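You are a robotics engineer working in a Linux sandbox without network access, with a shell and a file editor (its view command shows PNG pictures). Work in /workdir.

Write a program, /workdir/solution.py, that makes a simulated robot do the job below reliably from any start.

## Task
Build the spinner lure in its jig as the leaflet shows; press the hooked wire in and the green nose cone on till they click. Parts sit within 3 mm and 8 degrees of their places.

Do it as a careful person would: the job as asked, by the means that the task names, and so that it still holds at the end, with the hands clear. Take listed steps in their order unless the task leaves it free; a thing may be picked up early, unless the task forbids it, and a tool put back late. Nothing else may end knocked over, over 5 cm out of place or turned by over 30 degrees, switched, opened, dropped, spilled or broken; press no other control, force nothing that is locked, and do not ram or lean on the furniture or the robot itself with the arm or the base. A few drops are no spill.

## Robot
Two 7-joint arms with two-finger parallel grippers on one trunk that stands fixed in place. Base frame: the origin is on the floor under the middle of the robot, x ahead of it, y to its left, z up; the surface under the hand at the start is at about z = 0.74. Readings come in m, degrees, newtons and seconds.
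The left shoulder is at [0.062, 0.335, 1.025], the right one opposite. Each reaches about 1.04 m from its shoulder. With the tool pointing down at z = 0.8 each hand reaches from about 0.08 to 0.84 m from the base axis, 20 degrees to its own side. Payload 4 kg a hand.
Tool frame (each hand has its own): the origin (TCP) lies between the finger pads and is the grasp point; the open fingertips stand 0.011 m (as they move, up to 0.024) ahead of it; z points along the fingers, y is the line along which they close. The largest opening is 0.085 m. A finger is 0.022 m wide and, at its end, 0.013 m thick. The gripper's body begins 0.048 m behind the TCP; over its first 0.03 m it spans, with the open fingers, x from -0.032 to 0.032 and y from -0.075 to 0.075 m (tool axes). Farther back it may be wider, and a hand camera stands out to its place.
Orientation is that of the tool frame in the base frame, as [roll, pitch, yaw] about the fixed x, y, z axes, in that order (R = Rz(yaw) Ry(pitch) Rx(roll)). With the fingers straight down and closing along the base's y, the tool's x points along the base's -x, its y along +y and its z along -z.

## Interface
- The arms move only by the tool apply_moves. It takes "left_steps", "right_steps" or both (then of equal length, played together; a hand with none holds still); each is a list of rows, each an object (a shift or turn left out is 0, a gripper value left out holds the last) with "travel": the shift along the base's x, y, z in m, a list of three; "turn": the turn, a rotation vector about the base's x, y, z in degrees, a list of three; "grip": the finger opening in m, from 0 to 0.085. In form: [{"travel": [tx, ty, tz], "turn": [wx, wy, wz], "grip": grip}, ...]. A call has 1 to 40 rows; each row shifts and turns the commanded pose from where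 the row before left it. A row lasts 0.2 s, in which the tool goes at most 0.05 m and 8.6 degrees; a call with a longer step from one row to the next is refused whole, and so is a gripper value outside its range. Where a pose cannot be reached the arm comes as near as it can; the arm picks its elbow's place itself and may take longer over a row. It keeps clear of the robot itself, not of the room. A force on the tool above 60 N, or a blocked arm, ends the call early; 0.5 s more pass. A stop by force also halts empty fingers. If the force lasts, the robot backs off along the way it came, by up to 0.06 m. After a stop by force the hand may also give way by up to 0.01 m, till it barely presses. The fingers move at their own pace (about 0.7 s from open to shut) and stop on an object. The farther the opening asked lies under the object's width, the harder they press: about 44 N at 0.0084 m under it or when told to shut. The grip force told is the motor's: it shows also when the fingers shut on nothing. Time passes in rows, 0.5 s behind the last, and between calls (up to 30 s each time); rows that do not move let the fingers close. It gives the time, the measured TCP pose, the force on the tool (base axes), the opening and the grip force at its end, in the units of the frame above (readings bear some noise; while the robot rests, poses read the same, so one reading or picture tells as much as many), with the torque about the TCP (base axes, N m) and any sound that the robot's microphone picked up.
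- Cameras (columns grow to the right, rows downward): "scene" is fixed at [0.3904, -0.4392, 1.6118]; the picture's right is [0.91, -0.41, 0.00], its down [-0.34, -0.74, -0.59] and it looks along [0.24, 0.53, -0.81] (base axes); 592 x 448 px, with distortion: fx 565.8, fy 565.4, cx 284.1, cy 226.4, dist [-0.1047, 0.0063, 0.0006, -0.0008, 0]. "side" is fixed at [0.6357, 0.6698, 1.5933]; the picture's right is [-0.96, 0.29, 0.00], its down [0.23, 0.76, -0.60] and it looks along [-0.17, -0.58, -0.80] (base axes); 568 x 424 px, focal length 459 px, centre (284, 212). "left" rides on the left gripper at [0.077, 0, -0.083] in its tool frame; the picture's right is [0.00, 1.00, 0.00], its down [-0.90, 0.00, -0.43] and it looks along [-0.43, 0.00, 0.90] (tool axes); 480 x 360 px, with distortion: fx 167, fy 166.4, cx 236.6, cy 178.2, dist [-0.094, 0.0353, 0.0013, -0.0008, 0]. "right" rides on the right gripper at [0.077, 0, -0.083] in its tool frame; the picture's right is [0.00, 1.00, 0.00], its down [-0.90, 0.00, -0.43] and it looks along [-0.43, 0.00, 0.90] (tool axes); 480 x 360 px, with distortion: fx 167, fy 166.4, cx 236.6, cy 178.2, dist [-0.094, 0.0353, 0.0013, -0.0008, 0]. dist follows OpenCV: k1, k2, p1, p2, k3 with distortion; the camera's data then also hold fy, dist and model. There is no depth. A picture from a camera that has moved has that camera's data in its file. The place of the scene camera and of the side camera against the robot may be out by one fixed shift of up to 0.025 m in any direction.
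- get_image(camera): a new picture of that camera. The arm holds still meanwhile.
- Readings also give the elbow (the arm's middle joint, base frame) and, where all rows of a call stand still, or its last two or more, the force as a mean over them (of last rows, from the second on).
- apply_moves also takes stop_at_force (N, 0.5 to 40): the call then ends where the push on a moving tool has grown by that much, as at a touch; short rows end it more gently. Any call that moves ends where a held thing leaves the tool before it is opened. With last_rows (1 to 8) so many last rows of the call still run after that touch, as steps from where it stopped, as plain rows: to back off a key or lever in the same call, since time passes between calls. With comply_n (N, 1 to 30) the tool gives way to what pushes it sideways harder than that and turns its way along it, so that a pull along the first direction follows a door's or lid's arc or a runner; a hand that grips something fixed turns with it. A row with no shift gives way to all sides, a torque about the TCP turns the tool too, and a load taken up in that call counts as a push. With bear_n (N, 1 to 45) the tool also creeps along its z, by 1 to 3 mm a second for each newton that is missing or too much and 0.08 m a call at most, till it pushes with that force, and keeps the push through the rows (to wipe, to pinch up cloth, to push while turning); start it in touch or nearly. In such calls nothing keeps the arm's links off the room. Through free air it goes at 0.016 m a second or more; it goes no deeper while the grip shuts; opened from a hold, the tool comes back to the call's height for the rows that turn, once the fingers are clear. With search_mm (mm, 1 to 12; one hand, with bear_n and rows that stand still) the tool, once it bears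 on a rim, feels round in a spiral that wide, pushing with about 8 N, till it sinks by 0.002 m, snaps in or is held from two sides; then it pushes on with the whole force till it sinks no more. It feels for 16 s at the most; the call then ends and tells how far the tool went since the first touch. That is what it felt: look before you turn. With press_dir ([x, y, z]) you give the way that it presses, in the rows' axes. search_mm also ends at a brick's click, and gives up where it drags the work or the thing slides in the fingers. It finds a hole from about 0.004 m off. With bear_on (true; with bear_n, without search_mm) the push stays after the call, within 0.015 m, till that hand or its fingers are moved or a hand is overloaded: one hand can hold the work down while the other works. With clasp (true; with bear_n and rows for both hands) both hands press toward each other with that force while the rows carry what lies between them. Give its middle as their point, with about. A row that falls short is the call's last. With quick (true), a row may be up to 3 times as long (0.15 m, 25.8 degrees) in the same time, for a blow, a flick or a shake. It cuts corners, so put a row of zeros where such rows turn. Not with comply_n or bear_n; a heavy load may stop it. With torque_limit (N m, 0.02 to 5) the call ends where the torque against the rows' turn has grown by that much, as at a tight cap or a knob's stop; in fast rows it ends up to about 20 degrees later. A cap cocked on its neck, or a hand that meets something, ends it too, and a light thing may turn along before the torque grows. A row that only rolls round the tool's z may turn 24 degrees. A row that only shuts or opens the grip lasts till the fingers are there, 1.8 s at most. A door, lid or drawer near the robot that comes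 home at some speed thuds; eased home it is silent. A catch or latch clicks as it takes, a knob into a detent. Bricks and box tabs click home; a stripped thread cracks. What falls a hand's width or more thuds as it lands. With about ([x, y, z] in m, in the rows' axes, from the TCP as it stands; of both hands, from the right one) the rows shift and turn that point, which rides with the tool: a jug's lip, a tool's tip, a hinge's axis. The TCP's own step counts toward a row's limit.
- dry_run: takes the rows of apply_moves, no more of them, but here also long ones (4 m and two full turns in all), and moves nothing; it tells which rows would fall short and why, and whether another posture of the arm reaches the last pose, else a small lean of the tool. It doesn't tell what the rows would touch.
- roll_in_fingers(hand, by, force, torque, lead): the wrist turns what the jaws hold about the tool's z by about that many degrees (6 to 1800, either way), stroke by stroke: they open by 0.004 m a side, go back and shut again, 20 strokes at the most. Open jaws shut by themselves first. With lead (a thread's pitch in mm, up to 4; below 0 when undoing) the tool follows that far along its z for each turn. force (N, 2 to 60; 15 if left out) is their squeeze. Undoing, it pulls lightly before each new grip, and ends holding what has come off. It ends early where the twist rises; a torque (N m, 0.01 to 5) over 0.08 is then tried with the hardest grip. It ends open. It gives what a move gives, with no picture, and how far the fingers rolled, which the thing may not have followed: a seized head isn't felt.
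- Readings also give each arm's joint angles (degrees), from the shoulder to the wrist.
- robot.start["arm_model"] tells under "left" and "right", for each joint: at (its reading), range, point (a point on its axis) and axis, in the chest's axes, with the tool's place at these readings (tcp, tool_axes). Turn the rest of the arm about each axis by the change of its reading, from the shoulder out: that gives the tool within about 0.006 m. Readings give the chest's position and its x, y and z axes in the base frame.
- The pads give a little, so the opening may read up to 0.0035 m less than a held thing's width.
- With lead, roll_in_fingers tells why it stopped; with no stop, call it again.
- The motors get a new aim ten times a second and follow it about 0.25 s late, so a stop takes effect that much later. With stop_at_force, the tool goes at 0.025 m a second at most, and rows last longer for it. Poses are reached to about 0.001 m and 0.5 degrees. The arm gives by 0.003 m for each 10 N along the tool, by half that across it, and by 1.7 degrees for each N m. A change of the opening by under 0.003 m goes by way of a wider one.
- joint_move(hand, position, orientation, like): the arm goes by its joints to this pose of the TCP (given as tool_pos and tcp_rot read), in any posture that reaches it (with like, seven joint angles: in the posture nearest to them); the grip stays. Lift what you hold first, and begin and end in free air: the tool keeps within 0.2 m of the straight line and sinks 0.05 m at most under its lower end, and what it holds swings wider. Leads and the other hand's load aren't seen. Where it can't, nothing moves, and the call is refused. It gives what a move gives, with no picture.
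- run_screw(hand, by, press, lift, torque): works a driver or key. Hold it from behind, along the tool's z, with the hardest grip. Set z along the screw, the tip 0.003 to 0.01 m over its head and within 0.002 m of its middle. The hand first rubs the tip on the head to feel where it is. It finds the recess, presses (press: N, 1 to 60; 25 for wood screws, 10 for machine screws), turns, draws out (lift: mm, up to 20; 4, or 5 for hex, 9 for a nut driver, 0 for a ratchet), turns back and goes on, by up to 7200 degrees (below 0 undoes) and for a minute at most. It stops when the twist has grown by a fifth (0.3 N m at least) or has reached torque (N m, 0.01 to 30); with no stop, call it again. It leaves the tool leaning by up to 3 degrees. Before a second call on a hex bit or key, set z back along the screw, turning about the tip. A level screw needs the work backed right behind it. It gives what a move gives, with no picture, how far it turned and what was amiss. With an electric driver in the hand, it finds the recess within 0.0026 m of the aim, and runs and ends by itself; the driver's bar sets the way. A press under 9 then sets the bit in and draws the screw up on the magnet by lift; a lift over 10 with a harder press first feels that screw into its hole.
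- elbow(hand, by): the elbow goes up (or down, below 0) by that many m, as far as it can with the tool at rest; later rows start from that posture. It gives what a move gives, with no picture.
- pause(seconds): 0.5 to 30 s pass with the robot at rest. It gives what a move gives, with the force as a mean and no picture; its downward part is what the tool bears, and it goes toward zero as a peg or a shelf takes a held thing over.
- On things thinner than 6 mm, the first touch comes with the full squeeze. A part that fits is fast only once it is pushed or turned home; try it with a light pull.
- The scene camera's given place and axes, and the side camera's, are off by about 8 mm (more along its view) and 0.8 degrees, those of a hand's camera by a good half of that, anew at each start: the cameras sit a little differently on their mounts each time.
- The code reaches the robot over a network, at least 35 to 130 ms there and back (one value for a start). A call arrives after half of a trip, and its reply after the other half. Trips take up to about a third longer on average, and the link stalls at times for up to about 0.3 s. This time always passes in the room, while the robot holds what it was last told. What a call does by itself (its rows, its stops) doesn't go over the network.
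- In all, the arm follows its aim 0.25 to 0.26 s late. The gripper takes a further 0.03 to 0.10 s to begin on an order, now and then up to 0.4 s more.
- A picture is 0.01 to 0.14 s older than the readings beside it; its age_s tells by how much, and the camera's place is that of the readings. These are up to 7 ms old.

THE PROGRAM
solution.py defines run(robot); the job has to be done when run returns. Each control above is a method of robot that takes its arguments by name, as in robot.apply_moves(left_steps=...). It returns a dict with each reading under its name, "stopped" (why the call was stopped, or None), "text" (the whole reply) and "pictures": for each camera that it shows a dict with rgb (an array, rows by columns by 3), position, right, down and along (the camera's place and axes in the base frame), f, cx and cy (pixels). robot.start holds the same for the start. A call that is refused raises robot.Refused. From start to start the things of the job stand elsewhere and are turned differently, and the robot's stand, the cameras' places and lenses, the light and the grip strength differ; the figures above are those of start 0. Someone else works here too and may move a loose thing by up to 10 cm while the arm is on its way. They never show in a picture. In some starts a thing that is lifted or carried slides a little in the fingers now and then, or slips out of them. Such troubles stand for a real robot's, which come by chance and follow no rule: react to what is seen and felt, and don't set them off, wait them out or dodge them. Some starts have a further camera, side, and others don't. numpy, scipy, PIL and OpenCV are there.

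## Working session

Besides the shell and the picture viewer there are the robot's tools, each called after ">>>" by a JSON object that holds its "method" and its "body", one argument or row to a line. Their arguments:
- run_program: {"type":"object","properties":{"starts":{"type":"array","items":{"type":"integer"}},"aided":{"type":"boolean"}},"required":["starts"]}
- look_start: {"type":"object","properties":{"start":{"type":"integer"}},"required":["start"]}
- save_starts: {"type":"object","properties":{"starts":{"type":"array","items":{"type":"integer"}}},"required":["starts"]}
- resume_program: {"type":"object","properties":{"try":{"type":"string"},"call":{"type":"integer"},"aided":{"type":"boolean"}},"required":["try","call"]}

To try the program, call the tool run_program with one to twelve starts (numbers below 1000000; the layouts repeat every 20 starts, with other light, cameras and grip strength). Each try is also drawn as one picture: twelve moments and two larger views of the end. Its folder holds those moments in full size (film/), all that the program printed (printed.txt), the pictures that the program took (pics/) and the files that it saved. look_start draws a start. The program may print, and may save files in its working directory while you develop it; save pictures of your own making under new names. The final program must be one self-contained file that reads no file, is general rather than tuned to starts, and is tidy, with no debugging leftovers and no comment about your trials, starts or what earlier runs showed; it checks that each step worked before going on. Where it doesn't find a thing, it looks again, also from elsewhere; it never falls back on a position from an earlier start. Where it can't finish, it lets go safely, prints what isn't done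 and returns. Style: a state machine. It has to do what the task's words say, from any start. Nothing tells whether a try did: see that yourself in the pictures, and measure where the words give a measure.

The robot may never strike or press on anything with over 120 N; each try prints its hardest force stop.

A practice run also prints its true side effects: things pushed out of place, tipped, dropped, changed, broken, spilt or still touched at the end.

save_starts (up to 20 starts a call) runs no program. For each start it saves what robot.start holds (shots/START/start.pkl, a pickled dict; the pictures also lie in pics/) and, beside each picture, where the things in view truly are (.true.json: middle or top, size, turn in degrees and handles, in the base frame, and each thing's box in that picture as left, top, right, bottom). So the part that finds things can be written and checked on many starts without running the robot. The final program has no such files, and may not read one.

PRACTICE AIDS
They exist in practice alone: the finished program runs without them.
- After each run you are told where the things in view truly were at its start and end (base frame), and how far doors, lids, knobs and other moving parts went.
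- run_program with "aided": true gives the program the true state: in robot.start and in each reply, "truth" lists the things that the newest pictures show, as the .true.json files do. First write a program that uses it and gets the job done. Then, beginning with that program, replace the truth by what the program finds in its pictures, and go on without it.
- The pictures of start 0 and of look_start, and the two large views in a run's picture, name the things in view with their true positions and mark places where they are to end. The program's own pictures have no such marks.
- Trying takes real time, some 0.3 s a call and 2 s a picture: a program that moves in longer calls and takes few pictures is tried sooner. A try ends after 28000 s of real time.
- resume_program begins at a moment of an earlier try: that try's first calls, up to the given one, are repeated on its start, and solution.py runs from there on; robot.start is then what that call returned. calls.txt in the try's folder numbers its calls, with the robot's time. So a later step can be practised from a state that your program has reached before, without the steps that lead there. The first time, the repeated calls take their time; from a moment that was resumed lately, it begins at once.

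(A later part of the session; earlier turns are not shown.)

>>> {"method": "run_program", "body": {
  "starts": [11,31,51,71,111,131,191,231,151,91],
  "aided": true
}}

```text
start 11: the program ran to its end; ended at 248 s after 120 calls; force stops 0; side effects: lure red is still touched; picture: runs/053_start11/film.png
truly, at the start (base frame, m): lure skirt middle [0.593, 0.202, 0.753], turned -178.0 degrees; brass lure body middle [0.28, 0.266, 0.754], turned 154.0 degrees; red bead middle [0.351, 0.178, 0.757], turned 11.0 degrees; lure propeller middle [0.52, 0.124, 0.756], turned 168.0 degrees; yellow bead middle [0.522, -0.028, 0.748], turned 69.0 degrees; hooked wire middle [0.408, -0.016, 0.748], turned 111.0 degrees; nose cone middle [0.391, 0.055, 0.763], turned 36.0 degrees; lure jig middle [0.41, -0.215, 0.766], turned -90.0 degrees; lure parts board middle [0.42, 0.145, 0.761], turned -90.0 degrees; lure leaflet middle [0.758, 0.029, 0.873], turned -79.0 degrees; red beaded hook middle [0.509, -0.512, 0.756], turned -76.0 degrees; blue beaded hook middle [0.412, -0.526, 0.756], turned -96.0 degrees; yellow beaded hook middle [0.327, -0.508, 0.756], turned -82.0 degrees
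truly, at the end (base frame, m): lure skirt middle [0.593, 0.202, 0.753], turned -178.0 degrees; brass lure body middle [0.28, 0.266, 0.754], turned 154.0 degrees; red bead middle [0.42, 0.16, 0.817], turned 25.0 degrees; lure propeller middle [0.52, 0.125, 0.756], turned 168.0 degrees; yellow bead middle [0.522, -0.028, 0.748], turned 69.0 degrees; hooked wire middle [0.408, -0.017, 0.748], turned 110.0 degrees; nose cone middle [0.391, 0.055, 0.763], turned 36.0 degrees; lure parts board middle [0.42, 0.146, 0.761], turned -90.0 degrees; blue beaded hook middle [0.412, -0.526, 0.756], turned -96.0 degrees; yellow beaded hook middle [0.327, -0.508, 0.756], turned -82.0 degrees; red beaded hook middle [0.509, -0.512, 0.756], turned -76.0 degrees; yellow rig braid middle [0.341, -0.613, 0.75]; blue rig braid middle [0.421, -0.628, 0.75]; rig parts board middle [0.42, -0.625, 0.747], turned -90.0 degrees; red rig braid middle [0.508, -0.619, 0.75]; yellow lead weight middle [0.346, -0.697, 0.757], turned -104.0 degrees
Setback: the red bead sticks where it lies.

start 31: the program ran to its end; ended at 239 s after 122 calls; force stops 0; side effects: lure red is still touched; picture: runs/053_start31/film.png
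truly, at the start (base frame, m): lure skirt middle [0.593, 0.201, 0.753], turned -179.0 degrees; brass lure body middle [0.28, 0.266, 0.754], turned 154.0 degrees; red bead middle [0.351, 0.178, 0.757], turned 11.0 degrees; lure propeller middle [0.52, 0.124, 0.756], turned 168.0 degrees; yellow bead middle [0.522, -0.028, 0.748], turned 69.0 degrees; hooked wire middle [0.408, -0.016, 0.748], turned 111.0 degrees; nose cone middle [0.391, 0.055, 0.763], turned 36.0 degrees; lure jig middle [0.41, -0.215, 0.766], turned -90.0 degrees; lure parts board middle [0.42, 0.145, 0.761], turned -90.0 degrees; lure leaflet middle [0.758, 0.029, 0.873], turned -79.0 degrees; red beaded hook middle [0.509, -0.512, 0.756], turned -76.0 degrees; blue beaded hook middle [0.412, -0.526, 0.756], turned -96.0 degrees
truly, at the end (base frame, m): lure skirt middle [0.593, 0.201, 0.753], turned -179.0 degrees; brass lure body middle [0.28, 0.266, 0.754], turned 154.0 degrees; red bead middle [0.444, 0.185, 0.816], turned 26.0 degrees; lure propeller middle [0.52, 0.125, 0.756], turned 168.0 degrees; yellow bead middle [0.522, -0.028, 0.748], turned 69.0 degrees; hooked wire middle [0.408, -0.017, 0.748], turned 110.0 degrees; nose cone middle [0.391, 0.055, 0.763], turned 36.0 degrees; lure parts board middle [0.42, 0.145, 0.761], turned -90.0 degrees; blue beaded hook middle [0.412, -0.526, 0.756], turned -96.0 degrees; yellow beaded hook middle [0.327, -0.508, 0.756], turned -82.0 degrees; red beaded hook middle [0.509, -0.512, 0.756], turned -76.0 degrees; yellow rig braid middle [0.34, -0.613, 0.75]; blue rig braid middle [0.42, -0.628, 0.75]; rig parts board middle [0.42, -0.625, 0.747], turned -90.0 degrees; red rig braid middle [0.508, -0.619, 0.75]; yellow lead weight middle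 [0.346, -0.697, 0.757], turned -104.0 degrees
Setback: the red bead sticks where it lies.

start 51: the program ran to its end; ended at 242 s after 121 calls; force stops 0; side effects: lure red is still touched; picture: runs/053_start51/film.png
truly, at the start (base frame, m): lure skirt middle [0.593, 0.202, 0.753], turned -178.0 degrees; brass lure body middle [0.28, 0.266, 0.754], turned 154.0 degrees; red bead middle [0.351, 0.178, 0.757], turned 11.0 degrees; lure propeller middle [0.52, 0.124, 0.756], turned 168.0 degrees; yellow bead middle [0.522, -0.028, 0.748], turned 69.0 degrees; hooked wire middle [0.408, -0.016, 0.748], turned 111.0 degrees; nose cone middle [0.391, 0.055, 0.763], turned 36.0 degrees; lure jig middle [0.41, -0.215, 0.766], turned -90.0 degrees; lure parts board middle [0.42, 0.145, 0.761], turned -90.0 degrees; red beaded hook middle [0.509, -0.512, 0.756], turned -76.0 degrees; lure leaflet middle [0.758, 0.029, 0.873], turned -79.0 degrees; blue beaded hook middle [0.412, -0.526, 0.756], turned -96.0 degrees; yellow beaded hook middle [0.327, -0.508, 0.756], turned -82.0 degrees
truly, at the end (base frame, m): lure skirt middle [0.593, 0.202, 0.753], turned -178.0 degrees; brass lure body middle [0.28, 0.266, 0.754], turned 154.0 degrees; red bead middle [0.445, 0.185, 0.817], turned 25.0 degrees; lure propeller middle [0.52, 0.125, 0.756], turned 168.0 degrees; yellow bead middle [0.522, -0.028, 0.748], turned 69.0 degrees; hooked wire middle [0.408, -0.017, 0.748], turned 110.0 degrees; nose cone middle [0.392, 0.055, 0.763], turned 36.0 degrees; lure parts board middle [0.42, 0.146, 0.761], turned -90.0 degrees; blue beaded hook middle [0.412, -0.526, 0.756], turned -96.0 degrees; yellow beaded hook middle [0.327, -0.508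, 0.756], turned -82.0 degrees; red beaded hook middle [0.509, -0.512, 0.756], turned -76.0 degrees; yellow rig braid middle [0.341, -0.613, 0.75]; blue rig braid middle [0.421, -0.628, 0.75]; rig parts board middle [0.42, -0.625, 0.747], turned -90.0 degrees; red rig braid middle [0.508, -0.619, 0.75]; yellow lead weight middle [0.346, -0.697, 0.757], turned -104.0 degrees
Setback: the red bead sticks where it lies.

start 71: the program ran to its end; ended at 241 s after 123 calls; force stops 0; side effects: lure red is still touched; picture: runs/053_start71/film.png
truly, at the start (base frame, m): lure skirt middle [0.593, 0.201, 0.753], turned -179.0 degrees; brass lure body middle [0.28, 0.266, 0.754], turned 154.0 degrees; red bead middle [0.351, 0.178, 0.757], turned 11.0 degrees; lure propeller middle [0.52, 0.124, 0.756], turned 168.0 degrees; yellow bead middle [0.522, -0.028, 0.748], turned 69.0 degrees; hooked wire middle [0.408, -0.016, 0.748], turned 111.0 degrees; nose cone middle [0.391, 0.055, 0.763], turned 36.0 degrees; lure jig middle [0.41, -0.215, 0.766], turned -90.0 degrees; lure parts board middle [0.42, 0.145, 0.761], turned -90.0 degrees; lure leaflet middle [0.758, 0.029, 0.873], turned -79.0 degrees
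truly, at the end (base frame, m): lure skirt middle [0.593, 0.201, 0.753], turned -179.0 degrees; brass lure body middle [0.28, 0.266, 0.754], turned 154.0 degrees; red bead middle [0.419, 0.161, 0.819], turned 55.0 degrees; lure propeller middle [0.52, 0.125, 0.756], turned 168.0 degrees; yellow bead middle [0.522, -0.028, 0.748], turned 69.0 degrees; hooked wire middle [0.408, -0.017, 0.748], turned 110.0 degrees; nose cone middle [0.391, 0.055, 0.763], turned 36.0 degrees; lure parts board middle [0.42, 0.145, 0.761], turned -90.0 degrees; blue beaded hook middle [0.412, -0.526, 0.756], turned -96.0 degrees; yellow beaded hook middle [0.327, -0.508, 0.756], turned -82.0 degrees; red beaded hook middle [0.509, -0.512, 0.756], turned -76.0 degrees; yellow rig braid middle [0.34, -0.613, 0.75]; blue rig braid middle [0.42, -0.628, 0.75]; rig parts board middle [0.42, -0.625, 0.747], turned -90.0 degrees; red rig braid middle [0.508, -0.619, 0.75]; yellow lead weight middle [0.346, -0.697, 0.757], turned -104.0 degrees
Setback: the red bead sticks where it lies.

start 111: the program ran to its end; ended at 239 s after 119 calls; force stops 0; side effects: lure red is still touched; picture: runs/053_start111/film.png
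truly, at the start (base frame, m): lure skirt middle [0.593, 0.202, 0.753], turned -178.0 degrees; brass lure body middle [0.28, 0.266, 0.754], turned 154.0 degrees; red bead middle [0.351, 0.178, 0.757], turned 11.0 degrees; lure propeller middle [0.52, 0.124, 0.756], turned 168.0 degrees; yellow bead middle [0.522, -0.028, 0.748], turned 69.0 degrees; hooked wire middle [0.408, -0.016, 0.748], turned 111.0 degrees; nose cone middle [0.391, 0.055, 0.763], turned 36.0 degrees; lure jig middle [0.41, -0.215, 0.766], turned -90.0 degrees; lure leaflet middle [0.758, 0.029, 0.873], turned -79.0 degrees; lure parts board middle [0.42, 0.145, 0.761], turned -90.0 degrees
truly, at the end (base frame, m): lure skirt middle [0.593, 0.202, 0.753], turned -178.0 degrees; brass lure body middle [0.28, 0.266, 0.754], turned 154.0 degrees; red bead middle [0.418, 0.161, 0.817], turned 25.0 degrees; lure propeller middle [0.52, 0.125, 0.756], turned 168.0 degrees; yellow bead middle [0.522, -0.028, 0.748], turned 69.0 degrees; hooked wire middle [0.409, -0.017, 0.748], turned 110.0 degrees; nose cone middle [0.391, 0.055, 0.763], turned 36.0 degrees; lure parts board middle [0.42, 0.145, 0.761], turned -90.0 degrees; blue beaded hook middle [0.412, -0.526, 0.756], turned -96.0 degrees; yellow beaded hook middle [0.327, -0.508, 0.756], turned -82.0 degrees; red beaded hook middle [0.509, -0.512, 0.756], turned -76.0 degrees; yellow rig braid middle [0.341, -0.613, 0.75]; rig parts board middle [0.42, -0.625, 0.747], turned -90.0 degrees; red rig braid middle [0.508, -0.619, 0.75]; yellow lead weight middle [0.346, -0.697, 0.757], turned -104.0 degrees; lure jig middle [0.41, -0.215, 0.766], turned -90.0 degrees
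Setback: the red bead sticks where it lies.

start 131: the program ran to its end; ended at 163 s after 83 calls; force stops 0; side effects: lure red is still touched; picture: runs/053_start131/film.png
truly, at the start (base frame, m): lure skirt middle [0.593, 0.202, 0.753], turned -178.0 degrees; brass lure body middle [0.28, 0.266, 0.754], turned 154.0 degrees; red bead middle [0.351, 0.178, 0.757], turned 11.0 degrees; lure propeller middle [0.52, 0.124, 0.756], turned 168.0 degrees; yellow bead middle [0.522, -0.028, 0.748], turned 69.0 degrees; hooked wire middle [0.408, -0.016, 0.748], turned 111.0 degrees; nose cone middle [0.391, 0.055, 0.763], turned 36.0 degrees; lure jig middle [0.41, -0.215, 0.766], turned -90.0 degrees; lure leaflet middle [0.758, 0.029, 0.873], turned -79.0 degrees; lure parts board middle [0.42, 0.145, 0.761], turned -90.0 degrees
truly, at the end (base frame, m): lure skirt middle [0.593, 0.202, 0.753], turned -178.0 degrees; brass lure body middle [0.28, 0.266, 0.754], turned 154.0 degrees; red bead middle [0.424, 0.162, 0.818], turned 32.0 degrees; lure propeller middle [0.523, 0.131, 0.756], turned 171.0 degrees; yellow bead middle [0.522, -0.028, 0.748], turned 69.0 degrees; hooked wire middle [0.41, -0.02, 0.747], turned 110.0 degrees; nose cone middle [0.399, 0.055, 0.763], turned 39.0 degrees; lure parts board middle [0.423, 0.146, 0.761], turned -87.0 degrees; blue beaded hook middle [0.412, -0.526, 0.756], turned -96.0 degrees; yellow beaded hook middle [0.327, -0.508, 0.756], turned -82.0 degrees; red beaded hook middle [0.509, -0.512, 0.756], turned -76.0 degrees; yellow rig braid middle [0.341, -0.613, 0.75]; blue rig braid middle [0.421, -0.628, 0.75]; rig parts board middle [0.42, -0.625, 0.747], turned -90.0 degrees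; red rig braid middle [0.508, -0.619, 0.75]; yellow lead weight middle [0.346, -0.697, 0.757], turned -104.0 degrees

start 191: the program ran to its end; ended at 242 s after 122 calls; force stops 0; side effects: lure red is still touched; picture: runs/053_start191/film.png
truly, at the start (base frame, m): lure skirt middle [0.593, 0.202, 0.753], turned -178.0 degrees; brass lure body middle [0.28, 0.266, 0.754], turned 154.0 degrees; red bead middle [0.351, 0.178, 0.757], turned 11.0 degrees; lure propeller middle [0.52, 0.124, 0.756], turned 168.0 degrees; yellow bead middle [0.522, -0.028, 0.748], turned 69.0 degrees; hooked wire middle [0.408, -0.016, 0.748], turned 111.0 degrees; nose cone middle [0.391, 0.055, 0.763], turned 36.0 degrees; lure jig middle [0.41, -0.215, 0.766], turned -90.0 degrees; lure parts board middle [0.42, 0.145, 0.761], turned -90.0 degrees; lure leaflet middle [0.758, 0.029, 0.873], turned -79.0 degrees
truly, at the end (base frame, m): lure skirt middle [0.593, 0.202, 0.753], turned -178.0 degrees; brass lure body middle [0.28, 0.266, 0.754], turned 154.0 degrees; red bead middle [0.42, 0.16, 0.815], turned 2.0 degrees; lure propeller middle [0.52, 0.125, 0.756], turned 168.0 degrees; yellow bead middle [0.522, -0.028, 0.748], turned 69.0 degrees; hooked wire middle [0.408, -0.016, 0.748], turned 111.0 degrees; nose cone middle [0.391, 0.056, 0.763], turned 36.0 degrees; lure parts board middle [0.42, 0.146, 0.761], turned -90.0 degrees; blue beaded hook middle [0.412, -0.526, 0.756], turned -96.0 degrees; yellow beaded hook middle [0.327, -0.508, 0.756], turned -82.0 degrees; red beaded hook middle [0.509, -0.512, 0.756], turned -76.0 degrees; yellow rig braid middle [0.341, -0.613, 0.75]; rig parts board middle [0.42, -0.625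, 0.747], turned -90.0 degrees; red rig braid middle [0.508, -0.619, 0.75]; yellow lead weight middle [0.346, -0.697, 0.757], turned -104.0 degrees; lure jig middle [0.41, -0.215, 0.766], turned -90.0 degrees
Setback: the red bead sticks where it lies.

start 231: the program ran to its end; ended at 237 s after 122 calls; force stops 0; side effects: lure red is still touched; picture: runs/053_start231/film.png
truly, at the start (base frame, m): lure skirt middle [0.593, 0.202, 0.753], turned -178.0 degrees; brass lure body middle [0.28, 0.266, 0.754], turned 154.0 degrees; red bead middle [0.351, 0.178, 0.757], turned 11.0 degrees; lure propeller middle [0.52, 0.124, 0.756], turned 168.0 degrees; yellow bead middle [0.522, -0.028, 0.748], turned 69.0 degrees; hooked wire middle [0.408, -0.016, 0.748], turned 111.0 degrees; nose cone middle [0.391, 0.055, 0.763], turned 36.0 degrees; lure jig middle [0.41, -0.215, 0.766], turned -90.0 degrees; lure parts board middle [0.42, 0.145, 0.761], turned -90.0 degrees; lure leaflet middle [0.758, 0.029, 0.873], turned -79.0 degrees; red beaded hook middle [0.509, -0.512, 0.756], turned -76.0 degrees; blue beaded hook middle [0.412, -0.526, 0.756], turned -96.0 degrees
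truly, at the end (base frame, m): lure skirt middle [0.593, 0.202, 0.753], turned -178.0 degrees; brass lure body middle [0.28, 0.266, 0.754], turned 154.0 degrees; red bead middle [0.445, 0.185, 0.817], turned 22.0 degrees; lure propeller middle [0.52, 0.125, 0.756], turned 168.0 degrees; yellow bead middle [0.522, -0.028, 0.748], turned 69.0 degrees; hooked wire middle [0.408, -0.016, 0.747], turned 110.0 degrees; nose cone middle [0.391, 0.056, 0.763], turned 36.0 degrees; lure parts board middle [0.42, 0.146, 0.761], turned -90.0 degrees; blue beaded hook middle [0.412, -0.526, 0.756], turned -96.0 degrees; yellow beaded hook middle [0.327, -0.508, 0.756], turned -82.0 degrees; red beaded hook middle [0.509, -0.512, 0.756], turned -76.0 degrees; yellow rig braid middle [0.341, -0.613, 0.75]; blue rig braid middle [0.421, -0.628, 0.75]; rig parts board middle [0.42, -0.625, 0.747], turned -90.0 degrees; red rig braid middle [0.508, -0.619, 0.75]; yellow lead weight middle [0.346, -0.697, 0.757], turned -104.0 degrees
Setback: the red bead sticks where it lies.

start 151: the program ran to its end; ended at 242 s after 124 calls; force stops 0; side effects: lure red is still touched; picture: runs/053_start151/film.png
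truly, at the start (base frame, m): lure skirt middle [0.593, 0.201, 0.753], turned -179.0 degrees; brass lure body middle [0.28, 0.266, 0.754], turned 154.0 degrees; red bead middle [0.351, 0.178, 0.757], turned 11.0 degrees; lure propeller middle [0.52, 0.124, 0.756], turned 168.0 degrees; yellow bead middle [0.522, -0.028, 0.748], turned 69.0 degrees; hooked wire middle [0.408, -0.016, 0.748], turned 111.0 degrees; nose cone middle [0.391, 0.055, 0.763], turned 36.0 degrees; lure parts board middle [0.42, 0.145, 0.761], turned -90.0 degrees; lure jig middle [0.41, -0.215, 0.766], turned -90.0 degrees; lure leaflet middle [0.758, 0.029, 0.873], turned -79.0 degrees
truly, at the end (base frame, m): lure skirt middle [0.593, 0.201, 0.753], turned -179.0 degrees; brass lure body middle [0.28, 0.266, 0.754], turned 154.0 degrees; red bead middle [0.418, 0.161, 0.816], turned 25.0 degrees; lure propeller middle [0.522, 0.126, 0.756], turned 168.0 degrees; yellow bead middle [0.522, -0.028, 0.748], turned 69.0 degrees; hooked wire middle [0.409, -0.017, 0.747], turned 111.0 degrees; nose cone middle [0.393, 0.057, 0.763], turned 36.0 degrees; lure parts board middle [0.423, 0.148, 0.761], turned -90.0 degrees; blue beaded hook middle [0.412, -0.526, 0.756], turned -96.0 degrees; yellow beaded hook middle [0.327, -0.508, 0.756], turned -82.0 degrees; red beaded hook middle [0.509, -0.512, 0.756], turned -76.0 degrees; yellow rig braid middle [0.34, -0.613, 0.75]; blue rig braid middle [0.42, -0.628, 0.75]; rig parts board middle [0.42, -0.625, 0.747], turned -90.0 degrees; red rig braid middle [0.508, -0.619, 0.75]; yellow lead weight middle [0.346, -0.697, 0.757], turned -104.0 degrees
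Setback: the red bead sticks where it lies.

start 91: the program ran to its end; ended at 274 s after 130 calls; force stops 0; side effects: lure red is still touched; picture: runs/053_start91/film.png
truly, at the start (base frame, m): lure skirt middle [0.593, 0.201, 0.753], turned -179.0 degrees; brass lure body middle [0.28, 0.266, 0.754], turned 154.0 degrees; red bead middle [0.351, 0.178, 0.757], turned 11.0 degrees; lure propeller middle [0.52, 0.124, 0.756], turned 168.0 degrees; yellow bead middle [0.522, -0.028, 0.748], turned 69.0 degrees; hooked wire middle [0.408, -0.016, 0.748], turned 111.0 degrees; nose cone middle [0.391, 0.055, 0.763], turned 36.0 degrees; lure parts board middle [0.42, 0.145, 0.761], turned -90.0 degrees; lure jig middle [0.41, -0.215, 0.766], turned -90.0 degrees; lure leaflet middle [0.758, 0.029, 0.873], turned -79.0 degrees; red beaded hook middle [0.509, -0.512, 0.756], turned -76.0 degrees; blue beaded hook middle [0.412, -0.526, 0.756], turned -96.0 degrees
truly, at the end (base frame, m): lure skirt middle [0.593, 0.201, 0.753], turned -179.0 degrees; brass lure body middle [0.28, 0.266, 0.754], turned 154.0 degrees; red bead middle [0.422, 0.16, 0.818], turned 13.0 degrees; lure propeller middle [0.52, 0.125, 0.756], turned 168.0 degrees; yellow bead middle [0.522, -0.028, 0.748], turned 69.0 degrees; hooked wire middle [0.408, -0.017, 0.748], turned 111.0 degrees; nose cone middle [0.391, 0.055, 0.763], turned 36.0 degrees; lure parts board middle [0.42, 0.145, 0.761], turned -90.0 degrees; blue beaded hook middle [0.412, -0.526, 0.756], turned -96.0 degrees; yellow beaded hook middle [0.327, -0.508, 0.756], turned -82.0 degrees; red beaded hook middle [0.509, -0.512, 0.756], turned -76.0 degrees; yellow rig braid middle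 [0.34, -0.613, 0.75]; blue rig braid middle [0.42, -0.628, 0.75]; rig parts board middle [0.42, -0.625, 0.747], turned -90.0 degrees; red rig braid middle [0.508, -0.619, 0.75]; yellow lead weight middle [0.346, -0.697, 0.757], turned -104.0 degrees
Setback: the red bead sticks where it lies.
```

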